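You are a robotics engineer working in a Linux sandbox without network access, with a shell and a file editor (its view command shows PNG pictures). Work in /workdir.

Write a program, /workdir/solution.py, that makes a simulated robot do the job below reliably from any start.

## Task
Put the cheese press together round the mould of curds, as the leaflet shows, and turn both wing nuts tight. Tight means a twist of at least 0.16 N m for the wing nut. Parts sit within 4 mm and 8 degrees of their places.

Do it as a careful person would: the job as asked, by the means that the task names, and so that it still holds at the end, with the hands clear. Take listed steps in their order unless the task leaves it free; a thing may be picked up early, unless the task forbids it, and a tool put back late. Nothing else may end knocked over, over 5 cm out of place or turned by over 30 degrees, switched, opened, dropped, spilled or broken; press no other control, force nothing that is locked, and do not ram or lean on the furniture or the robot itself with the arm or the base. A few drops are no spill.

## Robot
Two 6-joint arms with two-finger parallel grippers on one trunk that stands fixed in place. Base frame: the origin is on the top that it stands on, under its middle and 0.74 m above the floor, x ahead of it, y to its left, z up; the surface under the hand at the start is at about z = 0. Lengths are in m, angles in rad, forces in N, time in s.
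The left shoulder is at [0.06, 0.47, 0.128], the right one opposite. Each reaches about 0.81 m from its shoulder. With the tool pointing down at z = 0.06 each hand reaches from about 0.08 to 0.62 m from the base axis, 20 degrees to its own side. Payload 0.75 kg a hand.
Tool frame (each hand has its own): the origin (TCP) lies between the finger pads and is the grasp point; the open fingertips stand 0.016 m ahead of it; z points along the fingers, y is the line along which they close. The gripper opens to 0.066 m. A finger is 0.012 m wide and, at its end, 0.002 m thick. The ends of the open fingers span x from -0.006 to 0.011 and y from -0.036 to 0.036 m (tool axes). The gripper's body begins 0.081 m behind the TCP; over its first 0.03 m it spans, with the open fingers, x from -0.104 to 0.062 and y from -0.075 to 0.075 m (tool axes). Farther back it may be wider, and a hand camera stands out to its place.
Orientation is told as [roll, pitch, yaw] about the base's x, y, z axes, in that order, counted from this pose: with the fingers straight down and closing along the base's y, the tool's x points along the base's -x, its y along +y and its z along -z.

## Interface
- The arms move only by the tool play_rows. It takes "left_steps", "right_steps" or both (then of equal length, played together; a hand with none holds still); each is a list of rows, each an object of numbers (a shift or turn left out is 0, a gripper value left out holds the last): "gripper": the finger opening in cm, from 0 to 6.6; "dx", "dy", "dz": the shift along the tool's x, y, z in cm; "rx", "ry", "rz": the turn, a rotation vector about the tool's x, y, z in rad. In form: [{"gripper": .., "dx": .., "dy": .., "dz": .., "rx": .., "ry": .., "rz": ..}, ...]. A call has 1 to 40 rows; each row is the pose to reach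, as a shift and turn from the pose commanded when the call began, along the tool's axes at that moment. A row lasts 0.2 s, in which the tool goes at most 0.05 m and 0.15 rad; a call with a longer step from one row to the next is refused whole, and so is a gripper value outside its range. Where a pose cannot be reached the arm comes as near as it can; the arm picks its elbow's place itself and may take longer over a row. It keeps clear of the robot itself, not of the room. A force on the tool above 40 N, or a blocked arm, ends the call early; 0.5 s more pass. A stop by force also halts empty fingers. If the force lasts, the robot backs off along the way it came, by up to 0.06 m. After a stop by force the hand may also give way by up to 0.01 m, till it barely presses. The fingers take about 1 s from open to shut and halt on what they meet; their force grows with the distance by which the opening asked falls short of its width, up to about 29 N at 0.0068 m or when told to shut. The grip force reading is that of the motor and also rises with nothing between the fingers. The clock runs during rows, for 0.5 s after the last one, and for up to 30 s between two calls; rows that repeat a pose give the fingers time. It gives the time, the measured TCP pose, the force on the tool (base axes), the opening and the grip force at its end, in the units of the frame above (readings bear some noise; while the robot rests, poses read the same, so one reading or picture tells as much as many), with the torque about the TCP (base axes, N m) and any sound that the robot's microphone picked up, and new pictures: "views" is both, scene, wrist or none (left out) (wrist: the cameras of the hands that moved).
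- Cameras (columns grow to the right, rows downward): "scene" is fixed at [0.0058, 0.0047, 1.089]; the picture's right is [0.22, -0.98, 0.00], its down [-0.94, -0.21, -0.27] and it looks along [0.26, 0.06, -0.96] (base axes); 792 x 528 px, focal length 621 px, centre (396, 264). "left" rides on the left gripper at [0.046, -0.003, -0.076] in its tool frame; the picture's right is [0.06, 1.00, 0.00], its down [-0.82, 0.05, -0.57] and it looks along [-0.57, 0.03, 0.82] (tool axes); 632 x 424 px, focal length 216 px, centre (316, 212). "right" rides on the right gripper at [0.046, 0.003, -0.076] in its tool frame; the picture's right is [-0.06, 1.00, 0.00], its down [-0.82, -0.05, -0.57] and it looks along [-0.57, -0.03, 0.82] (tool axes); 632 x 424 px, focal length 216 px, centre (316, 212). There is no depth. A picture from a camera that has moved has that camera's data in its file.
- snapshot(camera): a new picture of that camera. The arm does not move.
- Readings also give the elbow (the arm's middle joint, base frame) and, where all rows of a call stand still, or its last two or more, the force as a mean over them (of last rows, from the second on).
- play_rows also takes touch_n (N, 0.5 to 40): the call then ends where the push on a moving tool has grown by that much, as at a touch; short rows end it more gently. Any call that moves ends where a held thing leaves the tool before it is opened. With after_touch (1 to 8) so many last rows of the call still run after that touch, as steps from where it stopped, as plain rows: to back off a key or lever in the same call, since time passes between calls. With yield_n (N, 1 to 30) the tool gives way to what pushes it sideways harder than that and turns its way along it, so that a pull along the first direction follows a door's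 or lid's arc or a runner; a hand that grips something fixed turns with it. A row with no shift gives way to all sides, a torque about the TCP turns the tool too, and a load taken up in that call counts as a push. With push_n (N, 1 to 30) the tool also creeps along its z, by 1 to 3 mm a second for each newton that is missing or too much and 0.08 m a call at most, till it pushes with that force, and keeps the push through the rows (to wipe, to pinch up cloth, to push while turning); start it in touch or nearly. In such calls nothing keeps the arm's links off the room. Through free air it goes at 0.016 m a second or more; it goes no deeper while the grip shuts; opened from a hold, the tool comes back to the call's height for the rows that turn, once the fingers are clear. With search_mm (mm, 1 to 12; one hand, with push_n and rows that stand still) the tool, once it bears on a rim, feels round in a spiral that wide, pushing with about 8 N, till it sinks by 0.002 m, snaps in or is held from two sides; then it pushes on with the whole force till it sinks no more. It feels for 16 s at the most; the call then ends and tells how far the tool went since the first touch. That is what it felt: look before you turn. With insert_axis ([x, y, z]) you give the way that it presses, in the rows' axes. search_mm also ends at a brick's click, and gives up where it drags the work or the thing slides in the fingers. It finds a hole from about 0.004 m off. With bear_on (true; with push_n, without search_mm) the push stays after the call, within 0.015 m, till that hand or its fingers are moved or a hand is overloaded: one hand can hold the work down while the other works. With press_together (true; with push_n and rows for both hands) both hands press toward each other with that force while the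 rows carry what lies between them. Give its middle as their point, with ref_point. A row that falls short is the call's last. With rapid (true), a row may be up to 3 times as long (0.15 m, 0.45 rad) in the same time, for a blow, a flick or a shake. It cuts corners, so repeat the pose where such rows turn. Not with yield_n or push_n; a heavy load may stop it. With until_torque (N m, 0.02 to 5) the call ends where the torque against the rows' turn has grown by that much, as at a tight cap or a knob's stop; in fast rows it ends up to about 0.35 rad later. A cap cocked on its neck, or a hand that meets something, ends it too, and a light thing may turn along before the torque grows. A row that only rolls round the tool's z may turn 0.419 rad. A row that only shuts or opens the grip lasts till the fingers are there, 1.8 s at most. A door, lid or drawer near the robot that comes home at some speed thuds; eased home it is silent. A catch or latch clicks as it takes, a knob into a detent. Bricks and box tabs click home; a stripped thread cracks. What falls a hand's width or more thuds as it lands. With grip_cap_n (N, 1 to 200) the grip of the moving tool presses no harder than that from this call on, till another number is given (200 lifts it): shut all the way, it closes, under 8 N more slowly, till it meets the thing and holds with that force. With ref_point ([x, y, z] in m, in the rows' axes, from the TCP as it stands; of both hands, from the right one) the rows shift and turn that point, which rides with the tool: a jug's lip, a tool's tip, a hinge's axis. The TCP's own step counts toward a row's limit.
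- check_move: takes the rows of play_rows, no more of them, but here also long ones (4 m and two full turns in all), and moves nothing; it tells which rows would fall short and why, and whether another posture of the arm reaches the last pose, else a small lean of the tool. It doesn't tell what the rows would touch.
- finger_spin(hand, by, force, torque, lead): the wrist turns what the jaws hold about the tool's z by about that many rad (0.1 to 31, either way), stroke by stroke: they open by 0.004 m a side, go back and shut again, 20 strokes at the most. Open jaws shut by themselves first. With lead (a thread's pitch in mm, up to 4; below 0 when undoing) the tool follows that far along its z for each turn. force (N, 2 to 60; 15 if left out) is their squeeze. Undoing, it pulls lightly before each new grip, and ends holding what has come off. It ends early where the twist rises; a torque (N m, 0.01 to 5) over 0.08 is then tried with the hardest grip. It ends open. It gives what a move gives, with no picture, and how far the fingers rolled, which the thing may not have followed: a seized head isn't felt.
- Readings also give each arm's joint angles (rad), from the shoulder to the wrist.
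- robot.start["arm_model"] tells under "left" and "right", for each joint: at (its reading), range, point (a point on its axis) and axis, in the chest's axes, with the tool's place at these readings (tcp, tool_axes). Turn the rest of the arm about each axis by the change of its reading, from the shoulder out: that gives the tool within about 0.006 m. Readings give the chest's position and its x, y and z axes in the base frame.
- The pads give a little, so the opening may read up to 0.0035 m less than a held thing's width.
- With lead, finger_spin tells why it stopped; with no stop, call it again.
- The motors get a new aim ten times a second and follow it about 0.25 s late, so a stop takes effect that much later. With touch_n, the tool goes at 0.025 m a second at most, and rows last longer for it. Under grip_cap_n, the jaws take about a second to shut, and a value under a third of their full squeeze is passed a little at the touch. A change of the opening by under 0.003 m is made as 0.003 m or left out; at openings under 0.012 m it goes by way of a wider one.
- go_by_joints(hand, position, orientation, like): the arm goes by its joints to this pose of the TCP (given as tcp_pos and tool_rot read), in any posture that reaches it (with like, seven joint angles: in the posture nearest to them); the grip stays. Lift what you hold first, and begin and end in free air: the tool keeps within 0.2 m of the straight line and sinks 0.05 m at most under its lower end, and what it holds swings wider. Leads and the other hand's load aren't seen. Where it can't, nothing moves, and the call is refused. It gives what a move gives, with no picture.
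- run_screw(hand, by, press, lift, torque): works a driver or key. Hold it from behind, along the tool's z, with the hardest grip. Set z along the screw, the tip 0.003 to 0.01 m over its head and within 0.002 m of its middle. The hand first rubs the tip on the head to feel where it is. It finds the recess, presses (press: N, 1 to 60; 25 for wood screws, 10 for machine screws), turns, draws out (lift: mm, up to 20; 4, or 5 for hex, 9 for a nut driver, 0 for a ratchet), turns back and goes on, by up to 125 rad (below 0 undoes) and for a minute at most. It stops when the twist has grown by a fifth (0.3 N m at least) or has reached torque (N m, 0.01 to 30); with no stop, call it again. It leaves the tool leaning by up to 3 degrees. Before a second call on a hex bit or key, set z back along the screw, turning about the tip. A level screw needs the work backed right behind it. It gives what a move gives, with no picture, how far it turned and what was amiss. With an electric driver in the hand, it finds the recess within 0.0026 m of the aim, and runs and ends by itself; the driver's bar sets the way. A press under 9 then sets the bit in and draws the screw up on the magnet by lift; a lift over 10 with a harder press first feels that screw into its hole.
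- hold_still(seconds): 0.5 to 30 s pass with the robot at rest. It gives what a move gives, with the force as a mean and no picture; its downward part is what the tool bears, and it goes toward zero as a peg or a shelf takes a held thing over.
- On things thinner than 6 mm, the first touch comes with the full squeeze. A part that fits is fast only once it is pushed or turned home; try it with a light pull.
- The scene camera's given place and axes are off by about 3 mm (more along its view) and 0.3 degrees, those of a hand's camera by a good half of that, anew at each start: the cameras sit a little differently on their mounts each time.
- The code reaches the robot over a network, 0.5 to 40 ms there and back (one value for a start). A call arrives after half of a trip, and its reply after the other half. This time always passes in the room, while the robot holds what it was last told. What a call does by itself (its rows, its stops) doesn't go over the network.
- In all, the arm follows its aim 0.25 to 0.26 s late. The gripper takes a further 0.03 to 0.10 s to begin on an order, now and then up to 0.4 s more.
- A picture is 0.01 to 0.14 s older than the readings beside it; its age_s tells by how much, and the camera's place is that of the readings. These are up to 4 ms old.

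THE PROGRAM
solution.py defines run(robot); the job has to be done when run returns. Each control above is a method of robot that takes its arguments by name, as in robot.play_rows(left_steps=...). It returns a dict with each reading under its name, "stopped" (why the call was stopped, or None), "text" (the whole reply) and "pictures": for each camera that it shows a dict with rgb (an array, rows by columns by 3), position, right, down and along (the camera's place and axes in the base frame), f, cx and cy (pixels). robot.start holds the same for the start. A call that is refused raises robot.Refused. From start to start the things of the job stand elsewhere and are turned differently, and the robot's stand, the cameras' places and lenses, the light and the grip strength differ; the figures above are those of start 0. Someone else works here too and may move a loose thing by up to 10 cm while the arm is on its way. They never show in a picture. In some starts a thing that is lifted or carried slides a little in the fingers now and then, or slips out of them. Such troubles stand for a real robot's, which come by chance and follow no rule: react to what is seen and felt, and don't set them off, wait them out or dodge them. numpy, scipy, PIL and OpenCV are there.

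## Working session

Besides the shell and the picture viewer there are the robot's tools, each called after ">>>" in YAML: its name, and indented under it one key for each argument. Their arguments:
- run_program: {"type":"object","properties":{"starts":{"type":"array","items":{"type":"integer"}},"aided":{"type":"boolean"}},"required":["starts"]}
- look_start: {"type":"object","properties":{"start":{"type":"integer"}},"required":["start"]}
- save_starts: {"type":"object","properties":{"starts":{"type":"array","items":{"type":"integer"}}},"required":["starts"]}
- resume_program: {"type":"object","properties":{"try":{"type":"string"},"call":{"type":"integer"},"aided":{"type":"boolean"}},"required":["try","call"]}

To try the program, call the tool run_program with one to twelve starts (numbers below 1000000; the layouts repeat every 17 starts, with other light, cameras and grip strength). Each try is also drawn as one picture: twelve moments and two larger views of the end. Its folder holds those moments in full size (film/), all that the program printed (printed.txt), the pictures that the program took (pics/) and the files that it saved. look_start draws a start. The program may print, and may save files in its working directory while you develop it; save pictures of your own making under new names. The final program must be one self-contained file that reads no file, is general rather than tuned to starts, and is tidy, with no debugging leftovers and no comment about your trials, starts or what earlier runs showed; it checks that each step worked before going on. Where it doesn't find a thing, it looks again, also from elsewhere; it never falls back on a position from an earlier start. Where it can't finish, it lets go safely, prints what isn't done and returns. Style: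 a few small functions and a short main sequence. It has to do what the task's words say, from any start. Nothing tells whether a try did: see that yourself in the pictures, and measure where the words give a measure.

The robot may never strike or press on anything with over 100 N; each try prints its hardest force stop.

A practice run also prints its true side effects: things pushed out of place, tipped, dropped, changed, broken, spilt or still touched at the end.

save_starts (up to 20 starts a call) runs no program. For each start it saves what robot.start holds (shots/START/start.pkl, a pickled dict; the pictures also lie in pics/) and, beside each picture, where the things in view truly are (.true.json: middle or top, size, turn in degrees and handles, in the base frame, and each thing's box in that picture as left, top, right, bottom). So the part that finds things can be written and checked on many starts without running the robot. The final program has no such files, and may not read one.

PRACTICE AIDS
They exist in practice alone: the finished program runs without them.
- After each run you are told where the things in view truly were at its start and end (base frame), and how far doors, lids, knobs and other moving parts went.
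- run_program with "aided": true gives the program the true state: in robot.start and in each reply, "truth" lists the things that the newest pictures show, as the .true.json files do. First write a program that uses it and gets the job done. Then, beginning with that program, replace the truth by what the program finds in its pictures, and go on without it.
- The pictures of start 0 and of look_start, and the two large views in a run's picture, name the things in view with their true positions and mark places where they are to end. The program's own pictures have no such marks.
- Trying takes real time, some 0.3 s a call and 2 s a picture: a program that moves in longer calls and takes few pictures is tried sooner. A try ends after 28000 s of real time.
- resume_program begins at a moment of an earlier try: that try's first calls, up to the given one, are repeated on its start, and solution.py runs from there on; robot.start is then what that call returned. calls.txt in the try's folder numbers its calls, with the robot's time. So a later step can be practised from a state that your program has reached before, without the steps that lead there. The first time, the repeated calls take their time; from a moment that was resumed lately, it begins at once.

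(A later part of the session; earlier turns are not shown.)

```bash
cd /workdir && cat src/k_main.py && cat src/h_handle.py
```

```text
# ---------------------------------------------------------------- the job

Step = namedtuple("Step", "kind guide seat entry")
# The leaflet's order: each part, what guides it, where it sits on the base (x, z) and the height from which it is guided (mm).
STEPS = [[Step(kind, guide, pose([x * MM, 0, z * MM]), entry * MM) for x in xs] for kind, guide, xs, z, entry in (
    ("tray", "base", [0], 30, 38), ("dish", "base", [0], 33, 43), ("mould", "dish", [0], 38, 55),
    ("follower", "mould", [0], 86, 108), ("block", "follower", [0], 98, 116), ("bar", "base", [0], 132, 199.2),
    ("gauge", "bar", [0], 132, 152), ("spring", "base", [88, -88], 152, 199.2),
    ("collar", "base", [88, -88], 182, 199.2), ("nut", "base", [88, -88], 198, 199.2))]


def is_done(room, step):
    return any(part.kind == step.kind and norm(part.seat[:2, 3] - step.seat[:2, 3]) < 0.03 for part in room.fitted())


def choose(room, parts, steps):
    """Pairs the loose parts with the open steps; returns the easiest pair and the part's holds at both places."""
    seats = [room.base.T @ step.seat for step in steps]
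    starts = {part: pick_holds(room, part, part.T) for part in parts}
    ends = [holds(room, parts[0], seat, rise_at(step), True) for seat, step in zip(seats, steps)]

    def cost(pair):
        part, n = pair
        return min([carry.cost for carry in carries(starts[part], ends[n])] + [30 + norm((part.T - seats[n])[:2, 3])])

    pairings = [list(zip(parts, order)) for order in itertools.permutations(range(len(steps)), len(parts))]
    part, n = min(min(pairings, key=lambda pairs: sum(map(cost, pairs))), key=cost)
    return part, steps[n], starts[part], ends[n]


def fetch(room, parts, steps):
    """Carries one of the parts to its seat; one that no grip takes all the way is put down elsewhere first."""
    room.park(*room.arms)
    part, step, starts, ends = choose(room, parts, steps)
    carry, all_the_way = plan_carry(room, part, starts, ends, rise_at(step))
    note_plan(part, carry, all_the_way)
    rest = carry.end @ inv(carry.start) @ part.T
    room.begun = None
    room.failed.append((carry.arm, carry.grip))
    pick(room, part, carry)
    if not all_the_way:
        set_down(room, carry.arm, rest)
    else:
        put_in(room, carry, step)
        if part.kind == "nut":
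            count_as_fitted(room, part, on_seat(room, part, step))
        else:
            check_seat(room, part, step)
    room.failed.pop()


def fit_parts(room, steps):
    """Fits the parts of one kind.  One that was lost on its way and is not on the table may be on its seat."""
    kind = steps[0].kind
    for _ in range(4 * len(steps)):
        if not (steps := [step for step in steps if not is_done(room, step)]):
            return
        look_round(room)
        parts = find(room, kind)
        if room.begun and missing(room, kind):
            check_seat(room, *room.begun)
        elif parts:
            fetch(room, parts, steps)
        else:
            raise Setback("no %s can be found" % kind)
        checkpoint(room, kind)
    raise Setback("the %s does not get to its place" % kind)


def start_nuts(room):
    """Starts both nuts on their rods, for which a hand has to be able to stand upright over each."""
    slide_press(room, out_of_reach, 0.02)
    fit_parts(room, STEPS[-1])


def get_ready(room):
    """Lifts both hands out of the way and finds where their cameras sit."""
    for arm in room.arms:
        inwards = unit((arm.shoulder - arm.hand[:3, 3]) * [1, 1, 0])
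        arm.nudge(np.clip(0.275 - arm.hand[2, 3], 0.01, 0.055) * (Z + 0.75 * inwards))
        arm.reset(arm.posed(PARKED))
        arm.find_mount([arm.lens, arm.picture()])


def make_safe(room):
    """Draws the hands back from whatever they were doing, and puts down a loose part that is still held."""
    readings = room.robot.hold_still(seconds=1)
    for arm in sorted(room.arms, key=lambda arm: arm.held is not None):
        part = arm.held
        arm.take(readings)
        over_press = part and norm((part.T - room.base.T)[:2, 3]) < 0.11
        if part and arm.gap > SHUT and not (part.kind == "nut" and over_press and holds_fast(arm)):
            arm.nudge(Z * max(ROD_TOP + 0.03 - part.T[2, 3] if over_press else 0, 0.02))
            arm.reset(arm.hand)
            put_aside(room, arm)
            room.begun = None
        elif not arm.parked:
            room.parts, arm.held = [p for p in room.parts if p is not part], None
            arm.set_gap(min(OPEN, arm.gap + 0.014))
            arm.nudge(Z * 0.015 - 0.03 * arm.hand[:3, 2])
            arm.reset(arm.hand)


def clear_off(room):
    make_safe(room)
    room.park(*room.arms)


def persist(room, action, *arguments):
    """Tries an action till it works, eight times at most; tells whether it did."""
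    for attempt in range(8):
        try:
            if attempt:
                make_safe(room)
            action(room, *arguments)
            checkpoint(room, action.__name__)
            return True
        except (Setback, room.robot.Refused, ValueError) as setback:
            print("Setback:", setback)
            note_setback(room)
    return False


JOBS = [("clear the view", get_ready), ("find the base", survey), ("find the parts", take_stock),
        *(("fit the %s%s" % (steps[0].kind, "s" * (len(steps) - 1)), fit_parts, steps) for steps in STEPS[:-1]),
        ("start the wing nuts", start_nuts), ("centre the mould", centre_mould), ("tighten the wing nuts", tighten),
        ("leave the press where it stood", slide_press, out_of_place, 0.037)]


def run(robot):
    room, left = Room(robot), JOBS.copy()
    while left and persist(room, *left[0][1:]):
        left.pop(0)
    if not persist(room, clear_off):
        left.append(("take the hands clear", clear_off))
    print("Not done: " + ", ".join(job[0] for job in left) if left else "The press is put together and both wing nuts are tight.")
# ---------------------------------------------------------------- planning how to carry a part

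TILTS = (0, 12, 22, 32, 42, 52, 65, 78, -15, -30, -45, -55, -70)
LYING_TILTS = (0, 18, -18, 35, -35, 42, -42, 50, -50)
HOVER = 0.035
OWN_ROOM = 0.117  # the robot may refuse to bring a hand nearer than this to the axis of its arm's foot
HUB = 15.4 * MM
Carry = namedtuple("Carry", "cost arm grip start end")


class Grip:
    """A way to hold a part, given in degrees and mm: the hand's tilt, the jaws' direction and place on the part,
    how low the fingertips go, how much of the fingers bears on it, its width there and the opening beforehand.
    All that is told for the part as it rests when it is taken."""

    def __init__(self, tilt, direction, x, y, low, depth, width, opening, bank=0, rest=STANDING):
        height = low + depth / 2 * np.cos(tilt * DEG) + 4.9 * abs(np.sin(tilt * DEG))
        R = turn(X * bank * DEG) @ turn(-Y * tilt * DEG) @ DOWN
        on_part = inv(rest) @ upright([0, 0, 0], direction * DEG) @ pose(np.array([x, y, height]) * MM, R)
        self.T = on_part @ pose(np.array([-PAD_X, 0, depth / 2 - 16]) * MM)
        self.cost, self.width, self.opening, self.lean = abs(x) / 80, width * MM, opening * MM, lean(rest)
        self.beyond = 3 * MM if low < 1 else 0  # fingertips that have to reach the table feel for it


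def tilted(*ways, tilts=TILTS):
    return [Grip(tilt, *numbers) for tilt in tilts for numbers in ways]


def lengthwise(towards_top, low, depth, width, opening, rest):
    """Grips across a lying part, that far from its middle, with the hand tilted along it."""
    ways = [(side * 90, -side * towards_top, 0, low, depth, width, opening, 0, rest) for side in (1, -1)]
    return tilted(*ways, tilts=LYING_TILTS)


def by_a_wing(rest, tilts):
    """Grips across the width of either wing of a lying nut; across both wings it would roll out of the jaws."""
    ways = []
    for side, flip in itertools.product((1, -1), (0, np.pi)):
        middle, tip = apply(rest, np.array([[side * 15.6, 0, 16.5], [side * 20.1, 0, 25.4]]) * MM)
        direction = bearing(tip - middle) + flip
        x, y, _ = turn(-Z * direction) @ middle / MM
        ways.append((direction / DEG, x, y, 0.5, 10, 10.3, 26, 0, rest))
    return tilted(*ways, tilts=tilts)


# The grips with which each part is fitted.  A nut is held by its hub, on the wrist's axis, so that it can be turned.
GRIPS = {
    "tray": tilted(*((0, 0, side * 61.2, 3.5, 9, 3, 24, -side * 4.5) for side in (1, -1))),
    "dish": tilted(*((0, 0, side * 54.3, 12.5, 9.5, 3.5, 24) for side in (1, -1))),
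    "mould": tilted(*((0, 0, side * 50.2, 56, 14, 3, 24) for side in (1, -1))),
    "follower": tilted((0, 0, 0, 14, 15, 26, 48)),
    "block": tilted((0, 0, 0, 15, 18, 48, 66)),
    "bar": tilted(*((0, x, 0, 5, 15, 36, 48) for x in (0, -25, 25, -55, 55))),
    "gauge": tilted((0, 0, 0, 52, 16, 8, 30), (90, 0, 0, 52, 16, 24, 44)),
    "spring": tilted((0, 0, 0, 14, 16, 19, 36)),
    "collar": tilted((0, 0, 0, 1, 7, 25, 42)),
    "nut": [Grip(0, 0, -PAD_X, 0, 3.5, 7.3, HUB / MM, 36)],
}
# More grips, for righting or shifting a part that does not stand as it will on the press.
TABLE_GRIPS = {
    "block": lengthwise(7, 15, 18, 48, 66, on_side(24, 34))
    + tilted((0, 0, 0, 15, 18, 48, 66, 0, end_over_end(34)), tilts=LYING_TILTS),
    "gauge": lengthwise(26, 0.5, 8, 24, 44, on_side(4.1, 68)),
    "spring": lengthwise(7, 2, 15, 19, 36, on_side(9.5, 30)),
    "nut": by_a_wing(LYING, LYING_TILTS) + by_a_wing(TIPPED, LYING_TILTS[:3])
    + tilted(*((90 - side * 90, 0, side * 5.3, 0.5, 10, 11.8, 32, 0, LYING) for side in (1, -1)), tilts=LYING_TILTS),
}


def turns(kind, fitted=False):
    """The turns about its own axis that make no difference to a loose or a fitted part."""
    step = 15 if kind in ROUND or (kind == "nut" and fitted) else 180
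    return [upright([0, 0, 0], angle * DEG) for angle in range(0, 360, step)]


def best_hold(arm, obstacles, hands, opening, rise):
    """The cost of the best of some hand poses from which the hand can also rise that far, and that pose."""
    slants = [0.6 * (np.pi - lean(hand)) ** 2 + 0.25 * (hand[2, 0] > 0.1) for hand in hands]
    strains = [max(arm.strain(hand), arm.strain(moved(hand, Z * rise))) + slant for hand, slant in zip(hands, slants)]
    best = (np.inf, None)
    for n in np.argsort(strains):
        if strains[n] >= best[0]:
            break
        bodies = [arm.body(moved(hands[n], Z * rise * share), opening, False) for share in (0, 0.5, 1)]
        bulk = [body[:len(HAND_SKIN)] for body in bodies]
        room = min(*map(obstacles.distance, bulk), bulk[0][:, 2].min())
        to_foot = norm((bodies[0] - arm.shoulder).clip([-1, -1, 0]), axis=1).min()
        cost = strains[n] + 0.01 / max(room, 1e-6) + 120 * max(0, OWN_ROOM - to_foot)
        if room > 0.005 and cost < best[0] and bodies[0][:, 2].min() > 0 and min(map(obstacles.distance, bodies)) > 0.0015:
            best = (cost, hands[n])
    return best


def holds(room, part, T, rise=HOVER, fitted=False, among=None):
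    """For each arm and grip that can hold a part at pose T, the cost and the hand's pose."""
    nest = [p for p in room.parts if fitted and (part.kind, p.kind) in (("dish", "tray"), ("follower", "mould"))]
    obstacles, found = Obstacles(room.fixed + room.things(part, *nest), table=False), {}
    grips = GRIPS[part.kind] + ([] if fitted else TABLE_GRIPS.get(part.kind, []))
    for arm, grip in itertools.product(room.arms, grips) if among is None else among:
        cost, hand = best_hold(arm, obstacles, [T @ twist @ grip.T for twist in turns(part.kind, fitted)], grip.opening, rise)
        if hand is not None:
            found[arm, grip] = cost + grip.cost + room.failed.count((arm, grip)), hand
    return found


def pick_holds(room, part, T, among=None):
    """The holds with which a part that rests on the table at pose T can be picked up."""
    among = among or itertools.product(room.arms, GRIPS[part.kind] + TABLE_GRIPS.get(part.kind, []))
    return holds(room, part, T, among=[(arm, grip) for arm, grip in among if abs(grip.lean - lean(T)) < 10 * DEG])


def carries(starts, ends):
    """The ways to carry a part between two places, given its holds at both; the best first."""
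    found = [Carry(starts[key][0] + 1.5 * ends[key][0], *key, starts[key][1], ends[key][1]) for key in starts if key in ends]
    return sorted(found, key=lambda carry: carry.cost)


def free_places(room, part):
    """Poses in which a part may rest on bare table, well clear of everything."""
    obstacles = Obstacles(room.fixed + room.things(part), table=False)
    rests = [rest for guise in GUISES[part.kind] if not guise.stand for rest in guise.rests]
    patch = np.vstack([ring(20 + share * part.size / MM, 0) for share in (0, 0.25, 0.5)]) * MM
    for n in range(3000):
        x, y, yaw = room.random.uniform([0.05, -0.38, -np.pi], [0.48, 0.38, np.pi])
        T = upright([x, y, 0], yaw) @ rests[n % len(rests)]
        table = sample(room.scene.likeness("table"), room.scene.project(patch + [x, y, 0])[0][None])
        if (table > 0.05).mean() > 0.93 and obstacles.distance(apply(T, part.skin)) > 0.035:
            yield T


def stopovers(room, part, ends):
    """The holds for putting a part down on the table where it can be taken anew and go on to these ends."""
    places = ((T, carries(pick_holds(room, part, T, ends), ends)) for T in itertools.islice(free_places(room, part), 400))
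    found = {}
    for T, onward in itertools.islice(((T, onward) for T, onward in places if onward), 60 if part.kind == "nut" else 12):
        for key, (cost, hand) in holds(room, part, T).items():
            if key not in found or cost + onward[0].cost < found[key][0]:
                found[key] = cost + onward[0].cost, hand
    return found


def has_way(room, part, carry, rise):
    """Whether the arm can get to a part, with a little to spare towards its own foot, and carry it on."""
    arm, above = carry.arm, moved(carry.start, Z * HOVER)
    spare = 4 * MM * unit((arm.shoulder - above[:3, 3]) * [1, 1, 0])
    way = room.route(arm, arm.hand, above, carry.grip.opening)
    if not (way and arm.accepts(way + [moved(above, spare), moved(carry.start, spare)], carry.grip.opening)):
        return False
    arm.held, arm.grasp, before = part, inv(carry.start) @ part.T, part.T
    way = room.route(arm, above, moved(carry.end, Z * rise), carry.grip.width)
    arm.held, part.T = None, before
    return bool(way)


def plan_carry(room, part, starts, ends, rise):
    """The best next carry of a part, and whether it goes all the way; otherwise it ends on the table."""
    for stops in range(3):
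        for carry in carries(starts, ends)[:8]:
            if has_way(room, part, carry, HOVER if stops else rise):
                return carry, not stops
        ends = stopovers(room, part, ends)
    raise Setback("no way is found to bring the %s to its place" % part.kind)


# ---------------------------------------------------------------- picking up and putting down

IN_HAND = np.array([2 * MM] * 3 + [3 * DEG] * 3)


def in_hand(room, arm):
    """Checks by the hand's own camera how the part lies in the fingers; a clear change is taken over."""
    part, view = arm.held, arm.look()
    others = room.things(part)
    as_taken = refine([view], [Fit(part.shape, part.T, IN_HAND)], others)
    fit = locate(view, part.shape, part.T, IN_HAND, 14, others)
    note("in hand", arm, view, part, fit, level=2)
    if fit.weakest > 0.5 and fit.support > as_taken.support + 0.08:
        arm.grasp = inv(arm.hand) @ part.adopted(fit.T)


def check_grip(arm, width, name):
    say("gap", arm.gap, width, level=2)
    if not max(width - 0.005, SHUT) < arm.gap < width + 0.004:
        raise Setback("the %s is not in the fingers as it should be" % name)


def reach_round(arm, part, hand, grip):
    """Lowers the open fingers round a part, to that hand pose."""
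    arm.settle(moved(hand, Z * 0.018), 1.2 * MM)
    left = arm.sink(moved(hand, -Z * grip.beyond), 3 * MM) - grip.beyond
    if left > 4.5 * MM:
        raise Setback("the fingers do not get round the %s" % part.kind)
    if grip.beyond:
        arm.relax()
    arm.settle(moved(hand, Z * max(left, -grip.beyond)), 0.7 * MM, tries=5)
    say("at grasp", mm(change(arm.hand, hand)), level=2)


def take(arm, part, hand, grip, rise=HOVER):
    """Grips a part with the hand at that pose, and lifts it."""
    reach_round(arm, part, hand, grip)
    arm.grasp = inv(arm.hand) @ part.T
    arm.grasp[1, 3] = (inv(hand) @ part.T)[1, 3]
    arm.set_gap(0.0)
    check_grip(arm, grip.width, part.kind)
    arm.held = part
    arm.go(moved(arm.hand, Z * rise), 0.01)
    check_grip(arm, grip.width, part.kind)


def pick(room, part, carry):
    """Takes a part off the table."""
    arm, on_part = carry.arm, inv(part.T) @ carry.start
    room.travel(arm, moved(carry.start, Z * HOVER), carry.grip.opening)
    for _ in range(2):
        if not pin_down(room, arm.look(), part) or abs(lean(part.T @ on_part) - lean(carry.start)) > 10 * DEG:
            raise Setback("the %s does not lie as it did" % part.kind)
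        arm.go(moved(part.T @ on_part, Z * 0.02))
    part.origin, room.handled = part.T, part.kind
    take(arm, part, part.T @ on_part, carry.grip)


def let_go(arm):
    """Opens the fingers and takes them up and away."""
    arm.relax()
    arm.held = None
    arm.set_gap(min(OPEN, arm.gap + 0.014))
    arm.go(moved(arm.hand, Z * HOVER), 0.01)


def set_down(room, arm, T):
    """Puts the held part down on the table at pose T."""
    part, hand = arm.held, T @ inv(arm.grasp)
    room.travel(arm, moved(hand, Z * HOVER))
    arm.go(moved(hand, Z * 0.012))
    arm.sink(moved(hand, -Z * 0.003), 2 * MM)
    part.T, part.checked = T, False
    let_go(arm)


def put_aside(room, arm):
    """Puts the held part back where it came from, or else on any free place."""
    part = arm.held
    room.park(arm.other)
    obstacles = Obstacles(room.fixed + room.things(part), table=False)
    for T in itertools.chain([part.origin], itertools.islice(free_places(room, part), 100)):
        hands = [T @ twist @ inv(arm.grasp) for twist in turns(part.kind)]
        hand = best_hold(arm, obstacles, hands, arm.gap + 0.014, HOVER)[1]
        if hand is not None and room.route(arm, arm.hand, moved(hand, Z * HOVER), arm.gap):
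            return set_down(room, arm, hand @ arm.grasp)
    raise Setback("there is nowhere to put the %s down" % part.kind)


# ---------------------------------------------------------------- measuring on the press

SHAKE = np.repeat([3 * MM, 0.6 * DEG], 3)
ROUGH = np.array([4 * MM, 4 * MM, 3 * MM, 0.8 * DEG, 0.8 * DEG, 2 * DEG])
SEATED = np.array([1.2 * MM, 1.2 * MM, 0.5 * MM, 0.3 * DEG, 0.3 * DEG, 0.3 * DEG])
CARRIED = np.array([2.5 * MM, 2.5 * MM, 2 * MM, 1.2 * DEG, 1.2 * DEG, 1.5 * DEG])


def telling(room, camera, part):
    """What a camera would learn about where a part is relative to the base, as an information matrix."""
    own, base = (Outline(camera, p.shape, p.T, room.things(p)).linearise(camera, p.T)[1] for p in (part, room.base))
    shift, eye = own[:, :3], np.vstack([own[:, 6:], base[:, 6:]])
    coupled = shift.T @ own[:, 6:]
    information = shift.T @ shift - coupled @ inv(eye.T @ eye + np.diag((2 * SHAKE) ** -2)) @ coupled.T
    ray = unit(part.T[:3, 3] - camera.T[:3, 3])
    across = np.eye(3) - np.outer(ray, ray)
    return across @ information @ across / 9 * (len(base) > 110)


def lookout(room, arm, part, known):
    """Moves an arm to where its camera adds most to what is known about a part's place, unless it is there."""
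    def doubt(T):
        return np.trace(inv(known + telling(room, Camera(arm.lens, T @ arm.mount, arm.hiders(T)), part))[:2, :2])

    point, near = apply(part.T, part.skin.mean(0)) - 0.02 * Z, 0.11 + 0.4 * part.size
    poses = itertools.islice(viewpoints(room, arm, point, (0.1, 1.0), (near, near + 0.18)), 30)
    options, present = sorted(((doubt(T), T) for T in poses), key=lambda option: option[0]), doubt(arm.hand)
    say("   lookout", len(options), "now %.1f" % (present ** .5 * 1e3), np.array([d for d, _ in options[:4]]) ** .5 * 1e3, level=2)
    room.travel_to_any(arm, [T for doubt, T in options[:8] if doubt < 0.8 * present])


def press_view(room, arm, part, slack):
    """A look at the press near a part, with the camera's pose made to agree with it; None if it does not show.

    Where the press shows farther from its known place than the slack allows, that place is corrected.
    """
    frame = [p for p in room.fitted() if p.kind in FRAME]
    view, others, pivot = arm.look(), room.things(*frame), pose(apply(inv(room.base.T), part.T[:3, 3]))
    shape, expected, fits = joined(frame, pivot), room.base.T @ pivot, []
    for reach in (0, 20, 45):
        fits.append(locate(view, shape, locate(view, shape, expected, ROUGH, reach, others).T, ROUGH, 0, others))
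        if fits[-1].support > 0.82:
            break
    fit = max(fits, key=lambda fit: fit.support)
    say("   press in view", arm.side, slack, mm(change(expected, fit.T)), "%.2f/%.2f/%d" % (fit.support, fit.weakest, fit.count), len(fits), level=2)
    if fit.support < 0.6 or fit.count < 110:
        return None
    if has_moved(expected, fit.T, slack):
        room.move_base(levelled(fit.T, pivot[2, 3]) @ inv(pivot))
    view.T = room.base.T @ pivot @ inv(fit.T) @ view.T
    return view


def press_views(room, part):
    """Views of a part on or over the press: from the hand that holds it, and from two sides by the free arms."""
    room.things()
    free = sorted((arm for arm in room.arms if not arm.held), key=lambda arm: norm((arm.hand - part.T)[:3, 3]))
    own = [press_view(room, arm, part, 0) for arm in room.arms if arm.held]
    views = [(view, inv(room.base.T) @ view.T) for view in own if view]
    wanted, known = len(views) + 2, np.diag(CARRIED[:3] ** -2)
    for arm in (free * 4)[:4]:
        lookout(room, arm, part, known)
        known = known + telling(room, Camera(arm.lens, arm.hand @ arm.mount, arm.hiders(arm.hand)), part)
        if view := press_view(room, arm, part, 2):
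            views.append((view, inv(room.base.T) @ view.T))
        if len(views) == wanted:
            for view, on_base in views:
                view.T = room.base.T @ on_base
            return [view for view, _ in views]
    raise Setback("the base does not show where it should be")


def measure(room, part, least):
    """Finds how a part lies on or over the base, and the stack under it; tells whether that much of it showed."""
    views = press_views(room, part)
    parts = [p for p in room.fitted() if p is not part] + [part]
    fits = [Fit(p.shape, p.T, CARRIED if p is part else SEATED * (1e-3 if p is room.base else 1)) for p in parts]
    for p, fit in zip(parts[1:], fits[1:]):
        search(views, fit, room.things(p))
    refine(views, fits, room.things(*parts), shake=SHAKE)
    note_all(room, views, parts, fits)
    for p, fit in zip(parts[:-1], fits):
        if p.kind in STACK and fit.weakest > 0.55 and fit.count > 150:
            p.seat = levelled(inv(room.base.T) @ p.adopted(fit.T), p.seat[2, 3])
    room.move_base(room.base.T)
    if fits[-1].support < least:
        return False
    part.T = part.adopted(fits[-1].T)
    for arm in room.arms:
        if arm.held is part:
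            arm.grasp = inv(arm.hand) @ part.T
    return True


# ---------------------------------------------------------------- fitting a part

PECKS = [np.zeros(3), *ring(1.8, 0)[::4] * MM]


def lower(arm, entry, seated):
    """Lowers the held part through the hand poses at its guide's entry and at its seat; tells whether it got there.

    Wherever it comes to bear too soon, it is lifted a little and tried beside that spot.
    """
    depth, above = entry[2, 3] - seated[2, 3], 0.004
    for shift in PECKS:
        arm.settle(moved(entry, shift + Z * above), 0.7 * MM)
        left = arm.sink(moved(entry, shift - Z * 0.006), 1.5 * MM) + depth - 0.006
        if left < depth - 0.005:
            left = arm.sink(moved(seated, shift - Z * MM), 3 * MM) - MM
        say("   peck", shift[:2] * 1e3, "left %.1f" % (left * 1e3))
        if left < min(7.5 * MM, depth / 2):
            return True
        above = left - depth + 0.004
    return False


def holds_fast(arm):
    """Whether what the hand grips withstands a light pull upwards."""
    arm.relax()
    start, edges = arm.hand, arm.edges
    for _ in range(2):
        arm.steer(moved(start, Z * 0.0045))
        say("   pull", (arm.hand - start)[:3, 3] * 1e3, arm.force)
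    arm.edges = edges
    return arm.hand[2, 3] - start[2, 3] < 0.0018


def start_thread(arm, entry, seated):
    """Sets the held nut on its rod and turns it, here and there, till the thread holds it; tells whether it does."""
    for shift in PECKS:
        arm.settle(moved(entry, shift + Z * 0.004), 0.5 * MM)
        arm.sink(moved(seated, shift - Z * 0.005), 1 * MM)
        say("   peck", shift[:2] * 1e3, "left %.1f" % (5 - arm.miss(seated)[2] * 1e3), arm.force)
        start = arm.aim[5]
        arm.roll(min(start, 0.3))
        arm.roll(arm.aim[5] + 2.4)
        say("   rolled", arm.force, arm.torque)
        if holds_fast(arm):
            return True
        arm.roll(start)
    return False


def lined_up(room, arm, planned, place, height):
    """The hand pose near the planned one that holds the part over a place on the base, at that height."""
    T = inv(room.base.T) @ planned @ arm.grasp
    yaw = bearing(T[:, 0]) - (wrap(bearing(T[:, 0]), np.pi) if arm.held.kind in ("bar", "gauge") else 0)
    return room.base.T @ upright([*place[:2, 3], height], yaw) @ inv(arm.grasp)


def insert(room, arm, planned, step):
    """Brings the held part to its seat."""
    part, guide = arm.held, next(part for part in room.fitted() if part.kind == step.guide)

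    def at(height, place=None):
        return lined_up(room, arm, planned, guide.seat @ step.seat if place is None else place, height)

    room.begun = part, step
    room.travel(arm, at(step.entry + HOVER))
    for _ in range(4):
        in_hand(room, arm)
        arm.go(at(step.entry + 0.012))
        arm.settle(at(step.entry + 0.009), 1.5 * MM)
        if measure(room, part, 0.4):
            report(room, arm)
            if part.kind == "nut":
                room.park(arm.other)
            if (start_thread if part.kind == "nut" else lower)(arm, at(step.entry), at(step.seat[2, 3], step.seat)):
                return
        room.things()
        arm.go(moved(arm.hand, Z * (step.entry + 0.025 - part.T[2, 3])), 0.01)
    raise Setback("the %s does not go in" % part.kind)


def on_seat(room, part, step):
    """The pose on the base at a step's seat, turned as the part is."""
    return upright(step.seat[:3, 3], bearing((inv(room.base.T) @ part.T)[:, 0]))


def count_as_fitted(room, part, seat):
    part.seat, room.begun = seat, None
    room.move_base(room.base.T)


def put_in(room, carry, step):
    """Seats the held part and lets go of it."""
    insert(room, carry.arm, carry.end, step)
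    if step.kind != "nut":
        check_grip(carry.arm, carry.grip.width, step.kind)
    room.things()
    let_go(carry.arm)


def rise_at(step):
    return step.entry - step.seat[2, 3] + HOVER


def seat_again(room, part, step):
    """Takes a part that sits badly on the press and seats it again."""
    starts, ends = (holds(room, part, T, rise_at(step), True) for T in (part.T, room.base.T @ step.seat))
    for carry in carries(starts, ends)[:6]:
        room.park(carry.arm.other)
        if room.route(carry.arm, carry.arm.hand, moved(carry.start, Z * HOVER), OPEN):
            room.travel(carry.arm, moved(carry.start, Z * HOVER), carry.grip.opening)
            take(carry.arm, part, carry.start, carry.grip, rise_at(step))
            return put_in(room, carry._replace(end=carry.start), step)
    raise Setback("the %s cannot be taken again" % part.kind)


def check_seat(room, part, step):
    """Looks at a part that was let go over its seat, and sees to it that it sits well."""
    room.parts += [] if part in room.parts else [part]
    for within in (2.5 * MM, 3.2 * MM, 4 * MM):
        part.T = room.base.T @ on_seat(room, part, step)
        if not (measure(room, part, 0.55) or measure(room, part, 0.5)):
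            room.parts.remove(part)
            raise Setback("the %s does not show where it was put" % part.kind)
        report(room, None, part)
        T = inv(room.base.T) @ part.T
        off = change(step.seat, T)
        if part.kind == "nut" or (norm(off[:2]) < within and abs(off[2]) < 3.5 * MM and lean(T) < 5 * DEG):
            return count_as_fitted(room, part, levelled(T, step.seat[2, 3]) if part.kind in STACK else on_seat(room, part, step))
        seat_again(room, part, step)
    raise Setback("the %s does not sit in its place" % part.kind)
```

```bash
cd /workdir && cat src/g_survey.py src/e_room.py
```

```text
# ---------------------------------------------------------------- finding the parts

def on_side(height, length):
    """The pose of a part that lies with its axis at that height and its middle over the origin (mm)."""
    return pose([0, length / 2 * MM, height * MM], turn(X * np.pi / 2))


def end_over_end(length):
    return pose(Z * length * MM, turn(X * np.pi))


STANDING, LYING = np.eye(4), on_side(7.8, 22)
TIPPED = pose(R=turn(X * 29 * DEG)) @ LYING
# How each part is known on the table: its main colour, the height at which that shows (mm), how it may rest
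# and what it stands in.  A second guise is looked for only once the part has been handled.
Guise = namedtuple("Guise", "colour height rests stand", defaults=([STANDING], []))
GUISES = {
    "base": [Guise("wood", 30)], "bar": [Guise("wood", 20)], "mould": [Guise("white", 60)],
    "dish": [Guise("blue", 15)], "tray": [Guise("tin", 5)], "follower": [Guise("wood", 12)],
    "gauge": [Guise("dark wood", 12, [pose([0, 0.026, 0.002])], HOLDER), Guise("cream", 8, [on_side(4.1, 68)])],
    "block": [Guise("dark wood", 30), Guise("dark wood", 30, [on_side(24, 34)])],
    "spring": [Guise("red", 22, [STANDING, on_side(9.5, 30)])], "collar": [Guise("brass", 8)],
    "nut": [Guise("steel", 10, [LYING, STANDING])],
}
PAIRS = ("spring", "collar", "nut")
STEEP, SLANTED = (1.15, 1.55), (0.7, 1.05)
CELL = 0.003
TABLE = np.moveaxis(np.mgrid[-0.12:0.66:CELL, -0.6:0.6:CELL, 0:1][..., 0], 0, -1)
ON_TABLE = np.array([5 * MM, 5 * MM, 1 * MM, 0.25 * DEG, 0.25 * DEG, 7 * DEG])


def from_above(view, colour, height):
    """How well each spot of a grid over the table, at that height, matches a colour."""
    pixels, depth = view.project(TABLE + height * Z)
    return sample(view.likeness(colour), pixels) * view.shows(pixels) * (depth > 0.05) * (depth < 0.0025 * view.f)


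def guesses(view, kind, guise, count=8):
    """For the spots where a part's plan stands out most from the table, its poses there, the best first."""
    like, table = (from_above(view, name, guise.height * MM).astype(np.float32) for name in (guise.colour, "table"))
    poses, scores = [], []
    for rest in guise.rests:
        for yaw in range(0, 1 if kind in ROUND and lean(rest) == 0 else 360, 12):
            poses.append(upright([0, 0, 0], yaw * DEG) @ rest)
            plan = np.zeros((101, 101), np.float32)
            for solid in SHAPES[kind] + guise.stand:
                if solid.colour == guise.colour:
                    cv2.fillConvexPoly(plan, cv2.convexHull(np.int32(apply(poses[-1], solid.corners)[:, 1::-1] / CELL + 50.5)), 1)
            rim = cv2.dilate(plan, np.ones((11, 11))) - cv2.dilate(plan, np.ones((3, 3)))
            contrast = cv2.filter2D(like, -1, plan / plan.sum() - rim / rim.sum())
            scores.append(contrast * (0.1 + cv2.filter2D(table, -1, rim / rim.sum())))
    scores = np.dstack(scores)
    best = scores.max(2)
    peaks = np.argwhere((best == cv2.dilate(best, np.ones((13, 13)))) & (best > 0.03))
    return [[moved(poses[n], TABLE[i, j]) for n in np.argsort(-scores[i, j])]
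            for i, j in sorted(peaks, key=lambda ij: -best[tuple(ij)])[:count]]


def silhouette(view, shape, T):
    """A mask of the pixels that a shape covers, leaving out what stands high on it."""
    mask = np.zeros(view.size[::-1], np.uint8)
    for solid in shape:
        pixels, depth = view.project(apply(T, solid.corners))
        if depth.min() > 0.02 and solid.corners[:, 2].min() < 0.03:
            cv2.fillConvexPoly(mask, cv2.convexHull(np.rint(pixels * 8).astype(np.int32)), 1, shift=3)
    return mask


def standing_out(view, shape, T, colour, others=()):
    """From 0 to 1, how well a shape shows in its colours, or else that one, unhidden and with table round it."""
    mask, depth = silhouette(view, shape, T), view.project(T[:3, 3])[1]
    width = int(np.clip(0.006 * view.f / depth, 2, 12))
    near, far = (cv2.dilate(mask, cv2.getStructuringElement(cv2.MORPH_ELLIPSE, (k * width + 1,) * 2)) for k in (2, 4))
    inside, around = (np.argwhere(area)[::1 + area.sum() // 700] for area in (mask > 0, far > near))
    if min(len(inside), len(around)) < 12:
        return 0.0
    shown = (view.cast(inside[:, ::-1], view.hiders(others))[0] > depth - 0.02).mean()
    free = np.isinf(view.cast(around[:, ::-1], others)[0]) * (1 - view.likeness("black")[tuple(around.T)])
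    table = (view.likeness("table")[tuple(around.T)] * free).sum() / max(free.sum(), 0.6 * len(around))
    own = view.cast(inside[:, ::-1], [(shape, T)])[1]
    like = [view.likeness(colour if name in (None, "table") else name)[row, column] for name, (row, column) in zip(own, inside)]
    return shown * (np.mean(like) * table) ** 0.5


def is_gone(view, part):
    """Whether a view shows mostly bare table where a part was, and right beside that."""
    masks = [silhouette(view, part.shape, moved(part.T, shift)) > 0 for shift in [0 * Z, *ring(6, 0)[::4] * MM]]
    return all(mask.any() and view.likeness("table")[mask].mean() > 0.55 for mask in masks)


def slid(T, seen):
    """Pose T slid and turned on the table to where it was seen."""
    step = change(T, seen)
    return moved(T, step[:3] * [1, 1, 0], Z * step[5])


def sightings(room, view, kind, guise):
    """Where a view shows a part in this guise on a free spot of the table, as (score, pose)."""
    shape, lies = SHAPES[kind] + guise.stand, lean(guise.rests[0]) > 0
    others = room.things() + [(CAMERA_POST[:1], np.eye(4))]
    taken = Obstacles([thing for thing in room.fixed + others if (thing[0], kind) != (HOLDER, "gauge")], table=False)
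    for poses in guesses(view, kind, guise):
        if lies:
            poses.sort(key=lambda T: -standing_out(view, shape, T, guise.colour))
        for T in poses[:10 if lies else 3] if taken.distance(poses[0][None, :3, 3]) > 0 else []:
            reach = 0.012 * view.f / view.project(T[:3, 3])[1]
            fit = locate(view, shape, T, ON_TABLE, reach, others, slide=True)
            yield fit.support * fit.weakest * standing_out(view, shape, fit.T, guise.colour, others), slid(T, fit.T)


def missing(room, kind):
    return 1 + (kind in PAIRS) - sum(part.kind == kind for part in room.parts)


def notice(room, view, kind, least=0.1, ruled_out=()):
    """Adds the missing parts of a kind that a view shows, and returns them."""
    guises = GUISES[kind][:1 + (kind == room.handled)] if missing(room, kind) else []
    found, new = [sighting for guise in guises for sighting in sightings(room, view, kind, guise)], []
    for score, T in sorted(found, key=lambda sighting: -sighting[0]):
        apart = all(norm(T[:2, 3] - P[:2, 3]) > 0.035 for P in [*ruled_out, *(part.T for part in room.loose(kind))])
        if score > least and apart and missing(room, kind):
            new.append(Part(kind, T))
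            room.parts.append(new[-1])
            note_seen(room, view, new[-1], score)
            if kind == "gauge" and lean(T) < 45 * DEG:
                room.fixed = [thing for thing in room.fixed if thing[0] is not HOLDER] + [(HOLDER, T)]
    return new


def find_leaflet(view):
    """The middle of the leaflet's foot: where a leaning sheet fits best that is white inside and not round about."""
    def whiteness(points):
        pixels = view.project(places[:, None] + np.array(points) * MM)[0]
        return (sample(view.likeness("white"), pixels) * view.shows(pixels)).mean(1)

    places, across = TABLE[::2, ::2].reshape(-1, 3), range(-200, 201, 20)
    inside = whiteness([(z / 2, y, z) for z in (8, 20, 60, 120) for y in across])
    outside = whiteness([(-10, y, 0) for y in across] + [(z / 2, y, z) for z in range(10, 130, 12) for y in (-225, 225)])
    return upright(places[(inside - outside).argmax()])


def overview(room):
    """The scene camera's view with both arms out of the way."""
    room.park(*room.arms)
    picture = room.robot.snapshot(camera="scene")["pictures"]["scene"]
    hands = [thing for arm in room.arms for thing in arm.shapes()]
    room.scene = View(picture, room.scene_error @ camera_pose(picture), hands)
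    return room.scene


def viewpoints(room, arm, point, rises, distances):
    """Clear hand poses from which the camera shows a point, from within these elevations and distances."""
    obstacles = room.obstacles(arm)
    for _ in range(4000):
        side, dip, roll, rise, distance = room.random.uniform(*np.c_[[-np.pi, np.pi], [0.2, 0.62], [-0.4, 0.4], rises, distances])
        R = turn(Z * side) @ turn(Y * (np.pi / 2 + rise)) @ turn(Z * (roll - np.pi / 2))
        T = pose(point - distance * R[:, 2], R @ turn(-X * dip)) @ inv(arm.mount)
        if arm.strain(T) < 2.2 and obstacles.distance(arm.body(T, OPEN)) >= 0.03:
            yield T


def close_looks(room, point, distance, elevations=(STEEP, SLANTED)):
    """Views of a point on the table, as far as an arm gets there, one from each range of elevations."""
    for rises in elevations:
        for arm in sorted(room.arms, key=lambda arm: norm(arm.shoulder - point)):
            room.park(arm.other)
            poses = itertools.islice(viewpoints(room, arm, point, rises, (distance, distance + 0.06)), 8)
            if room.travel_to_any(arm, sorted(poses, key=arm.strain)):
                yield arm.look()
                break


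def near_poses(part):
    """The poses that are easily taken for a loose part's, each with a roll about its axis.

    A lying nut may have tipped onto both of its wings, or rolled onto one.
    """
    poses = [(part.T, 0)]
    if part.kind == "nut" and lean(part.T) > 45 * DEG:
        spot = part.T @ inv(LYING if lean(part.T) < 105 * DEG else TIPPED)
        poses = [(spot @ LYING, roll * DEG) for roll in (0, -15, 15)] + [(spot @ TIPPED, 0)]
    yaws = (0, -15, 15, -30, 30) if part.kind == "nut" else (0,)
    return [(moved(T, spin=Z * yaw * DEG), roll) for T, roll in poses for yaw in yaws]


def pin_down(room, view, part):
    """Corrects the place of a part on the table by a near view; tells whether it showed well.

    From low down, a nut shows only that it is there, not just how it lies.
    """
    others = room.things(part) + [thing for thing in room.fixed if thing[0] is HOLDER]
    fits = [(locate(view, part.shape, T @ upright(0, roll), ON_TABLE, 20, others), T, roll) for T, roll in near_poses(part)]
    fit, T, roll = max(fits, key=lambda found: found[0].support - 0.24 * abs(lean(found[1]) - lean(part.T)))
    note("pick", None, view, part, fit)
    shows = fit.support > 0.52 and (fit.weakest > 0.3 or part.kind == "gauge")
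    if shows and (part.kind != "nut" or unit((view.T - part.T)[:3, 3])[2] > 0.55):
        part.T = slid(T, part.adopted(fit.T @ upright(0, -roll)))
    return shows


def inspect(room, part):
    """Finds a loose part anew from near by; returns what is found of its kind there."""
    others = [other for other in room.parts if other is not part]
    for view in close_looks(room, part.T[:3, 3], 0.15 + 0.5 * part.size):
        room.parts = others.copy()
        seen = notice(room, view, part.kind, 0.3 if part.kind in PAIRS else 0.2)
        found = [new for new in seen if pin_down(room, view, new)]
        room.parts = others + (found or [part])
        if found:
            return found
    room.parts = others
    return []


def is_reversed(view, part):
    """Whether a view shows the block's socket or the gauge's blank end where the top should be; None if it does not tell."""
    def light(points):
        return sample(view.light, view.project(apply(part.T, points * MM))[0][None])

    eye = unit(apply(inv(part.T), view.T[:3, 3]) - part.skin.mean(0))
    if part.kind == "block" and abs(eye[2]) > 0.42:
        middle, rim = (np.median(light(ring(radius, 34 * (eye[2] > 0)))) for radius in (8, 18))
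        return (middle < 0.55 * rim) == (eye[2] > 0)
    if part.kind == "gauge" and abs(eye[1]) > 0.5:
        patch = np.array(list(itertools.product(range(-8, 9), [4.1 * np.sign(eye[1])], range(-6, 7))))
        return np.std(light(patch + 11 * Z)) > np.std(light(patch + 57 * Z))
    return None


def tell_ends(room, part):
    """Finds which end is the top of a part that may have turned over."""
    for view in close_looks(room, apply(part.T, part.skin.mean(0)), 0.16, [SLANTED] * 8):
        if pin_down(room, view, part) and (reverse := is_reversed(view, part)) is not None:
            part.T = part.T @ end_over_end(np.ptp(part.skin[:, 2]) / MM) if reverse else part.T
            say("   ends", reverse, part.T[:3, 2])
            return
    raise Setback("it does not show which way up the %s lies" % part.kind)


def find(room, kind):
    """The loose parts of a kind, each checked from near by; while one is missing, the whole table is searched."""
    ruled_out, places = [], list(itertools.product((0.02, 0.22, 0.42), (-0.4, -0.14, 0.14, 0.4)))
    for place in [None, None, *places, None]:
        for _ in range(3):
            for part in [part for part in room.loose(kind) if not part.checked]:
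                found = inspect(room, part)
                ruled_out += [] if found else [part.T]
                for new in found:
                    new.checked = norm(new.T[:3, 3] - part.T[:3, 3]) < 0.04
        if not missing(room, kind):
            break
        if place is None:
            notice(room, overview(room), kind, 0.05, ruled_out)
        elif view := next(close_looks(room, np.array([*place, 0]), 0.27), None):
            notice(room, view, kind, 0.2)
    for part in room.loose(kind):
        if kind == room.handled == "block" or (kind == "gauge" and lean(part.T) > 45 * DEG):
            tell_ends(room, part)
    return room.loose(kind)


def find_press(room, view, T):
    """The pose of the base, with all that is fitted on it, in a view; it may have been moved from pose T."""
    press = joined(room.fitted(), np.eye(4))
    for reach, yaws in ((0, [0]), (90, range(-84, 91, 12))):
        fits = [locate(view, press, moved(T, spin=Z * yaw * DEG), ON_TABLE, reach, slide=True) for yaw in yaws]
        best = max(fits, key=lambda fit: fit.support * fit.weakest)
        say("   press in scene", mm(change(T, best.T)), "%.2f/%.2f" % (best.support, best.weakest), level=2)
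        if best.weakest > 0.4:
            return levelled(best.T, 0)
    raise Setback("the base cannot be found")


def has_moved(A, B, slack=1):
    return norm(change(A, B)[[0, 1, 5]] / [4 * MM, 4 * MM, 2 * DEG]) > slack


def look_round(room):
    """Checks from above that all things are where they were, and finds those that are not."""
    view = overview(room)
    if room.base and has_moved(room.base.T, T := find_press(room, view, room.base.T)):
        room.move_base(T)
    for kind in GUISES:
        for part in room.loose(kind):
            part.checked = False
            if is_gone(view, part):
                room.parts.remove(part)
        notice(room, view, kind)


def survey(room):
    """Finds the leaflet and the base, and calibrates the arms and the scene camera on the base."""
    room.parts, room.base = [], None
    room.fixed = [thing for thing in room.fixed if thing[0] is not LEAFLET] + [(LEAFLET, find_leaflet(overview(room)))]
    look_round(room)
    if not (room.loose("base") or find(room, "base")):
        raise Setback("the base cannot be found")
    room.base, = room.loose("base")
    room.base.seat = np.eye(4)
    room.base.T = before = find_press(room, overview(room), room.base.T)
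    calibrate(room)
    if has_moved(before, find_press(room, overview(room), before)):
        raise Setback("the base was moved while the arms were being calibrated")
    room.scene_error = room.base.T @ inv(before) @ room.scene_error
    room.parts, room.home = [room.base], room.base.T


def take_stock(room):
    """Finds all loose parts, so that none of them is run into."""
    look_round(room)
    for kind in GUISES:
        find(room, kind)

# ---------------------------------------------------------------- the table and what stands on it

class Part:
    """One part of the press.  Once it is fitted, seat is its pose on the base."""

    def __init__(self, kind, T):
        self.kind, self.T, self.origin, self.seat, self.checked = kind, T, T, None, False
        self.shape = SHAPES[kind]
        self.skin = skin(self.shape, 0.012)
        self.size = np.ptp(self.skin, axis=0).max()

    def adopted(self, seen):
        """Its pose as seen; a round part keeps the turn about its axis that it had."""
        if self.kind not in ROUND:
            return seen
        return moved(self.T, seen[:3, 3] - self.T[:3, 3], np.cross(self.T[:3, 2], seen[:3, 2]))


def joined(parts, origin):
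    """Fitted parts as one shape, about an origin on the base."""
    return [Solid(apply(inv(origin) @ part.seat, solid.corners) / MM, solid.colour, solid.flat)
            for part in parts for solid in part.shape]


def outlines(shape, T):
    """Each solid as an upright prism with a rounded rectangle under it: place, turn, half sides, radius, bottom, top."""
    for solid in shape:
        if not solid.flat:
            corners = apply(T, solid.corners).astype(np.float32)
            (x, y), (a, b), angle = cv2.minAreaRect(corners[:, :2].copy())
            centre, radius = cv2.minEnclosingCircle(corners[:, :2].copy())
            round_one = np.pi * radius ** 2 < a * b
            plan = (*centre, 0, 0, 0, radius) if round_one else (x, y, angle * DEG, a / 2, b / 2, 0)
            yield *plan, corners[:, 2].min(), corners[:, 2].max()


class Obstacles:
    """Things to keep clear of, among them the table and an arm that stands still."""

    def __init__(self, things, table=True, arm=None):
        self.table, self.arm = table, arm and KDTree(arm.body(arm.hand, arm.gap))
        self.prisms = np.array([prism for shape, T in things for prism in outlines(shape, T)], np.float32)

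    def distance(self, points):
        low, high = points.min(0), points.max(0)
        x, y, _, a, b, radius, _, top = self.prisms.T
        span = np.hypot(a, b) + radius + 0.04
        near = (x + span > low[0]) & (x - span < high[0]) & (y + span > low[1]) & (y - span < high[1]) & (top + 0.04 > low[2])
        x, y, angle, a, b, radius, bottom, top = self.prisms[near].T
        px, py, pz = points.astype(np.float32).T[..., None]
        cos, sin = np.cos(angle), np.sin(angle)
        u, v = abs((px - x) * cos + (py - y) * sin) - a, abs((py - y) * cos - (px - x) * sin) - b
        aside = np.hypot(u.clip(0), v.clip(0)) - radius
        to_arm = self.arm.query(points[::4], distance_upper_bound=0.08)[0].min() - 0.035 if self.arm else 1
        apart = np.maximum(aside, np.maximum(pz - top, bottom - pz))
        return min(apart.min(initial=0.04), to_arm, low[2] if self.table else 1)


class Room:
    """The arms, the parts and the fixed things, and ways for the arms between them."""

    def __init__(self, robot):
        self.robot, self.arms = robot, [Arm(robot, side) for side in ("left", "right")]
        self.arms[1].other, self.arms[0].other = self.arms
        self.parts, self.base, self.home = [], None, None
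        self.scene, self.scene_error = None, np.eye(4)
        self.handled, self.begun, self.failed = None, None, []
        self.fixed = [(CAMERA_POST, np.eye(4))] + [(ARM_FOOT, pose([*arm.shoulder[:2], 0])) for arm in self.arms]
        self.random = np.random.default_rng(0)

    def things(self, *skip):
        """The parts as shapes and poses, a held one where it is now."""
        for arm in self.arms:
            if arm.held:
                arm.held.T = arm.hand @ arm.grasp
        return [(part.shape, part.T) for part in self.parts if part not in skip]

    def obstacles(self, arm):
        return Obstacles(self.fixed + self.things(arm.held), arm=arm.other)

    def fitted(self):
        return [part for part in self.parts if part.seat is not None]

    def loose(self, kind):
        return [part for part in self.parts if part.kind == kind and part.seat is None]

    def move_base(self, T):
        for part in self.fitted():
            part.T = T @ part.seat

    def route(self, arm, A, B, gap, tries=150):
        """Poses from A to B that keep the arm and its load clear of everything, or None."""
        if direct := self.short_route(arm, A, B, gap, tries):
            return direct
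        home = arm.posed([*PARKED[:4], *arm.stance(A)[4:]] if arm.held else PARKED)
        second = self.short_route(arm, home, B, gap, tries)
        first = second and self.short_route(arm, A, home, gap, tries)
        return first and first + second

    def short_route(self, arm, A, B, gap, tries):
        obstacles = self.obstacles(arm)
        ends = [(T, 0.7 * obstacles.distance(arm.body(T, gap)) - 2 * MM) for T in (A, B)]

        def clear(T):
            needed = min(margin, *(room + 0.2 * norm(T[:3, 3] - end[:3, 3]) for end, room in ends))
            return obstacles.distance(arm.body(T, gap)) >= needed

        for margin, count in ((0.025, 20), (0.015, tries)):
            for stops in itertools.islice(self.detours(arm, arm.stance(A), arm.stance(B)), count):
                legs = [arm.sweep(P, Q) for P, Q in zip([A] + stops, stops + [B])]
                poses = [T for leg in legs for T in leg + leg[-1:]]
                if (all(map(clear, poses[::-3])) and all(map(arm.reaches, poses)) and all(map(clear, poses))
                        and abs(np.diff([arm.solve(T) for T in [A] + poses], axis=0)).max() < 0.4):
                    return poses
        return None

    def detours(self, arm, a, b):
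        """Stops to try on the way between two stances: none, then ever higher ones, then any."""
        def raised(stance, height, scatter):
            stance = stance + scatter * self.random.normal(size=6) * [0.2, 0.07, 0, 0.7, 0, 0 if arm.held else 0.3]
            stance[1:3] = max(stance[1], 0.2), max(stance[2], height)
            while stance[1] > 0.3 and not arm.reaches(arm.posed(stance)):
                stance[1] -= 0.02
            return arm.posed(stance)

        yield []
        for height in np.arange(0.08, 0.36, 0.04):
            yield [raised(a, height, 0), raised(b, height, 0)]
        while True:
            height = self.random.uniform(0.1, 0.34)
            yield [raised(stance, height, self.random.integers(2)) for stance in (a, a, b, b)][self.random.integers(2):]

    def travel(self, arm, T, gap=None):
        poses = self.route(arm, arm.hand, T, max(arm.gap, gap or 0), 400)
        if poses is None:
            raise Setback("there is no clear way for the %s arm" % arm.side)
        arm.follow(poses, gap)

    def can_leave(self, arm, T):
        return bool(self.short_route(arm, T, arm.posed(PARKED), OPEN, 40))

    def travel_to_any(self, arm, options, gap=OPEN):
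        """Takes an empty hand to the first of these poses with a clear way there and back; tells whether there was one."""
        for T in options:
            if self.can_leave(arm, T) and (poses := self.route(arm, arm.hand, T, OPEN, 40)):
                arm.follow(poses, gap)
                return True
        return False

    def park(self, *arms):
        """Takes arms out of the way; one that is blocked goes last."""
        away = [arm for arm in arms if not arm.parked]
        for arm in sorted(away, key=lambda arm: len(away) > 1 and not self.can_leave(arm, arm.hand)):
            self.travel(arm, arm.posed(PARKED), OPEN)
```

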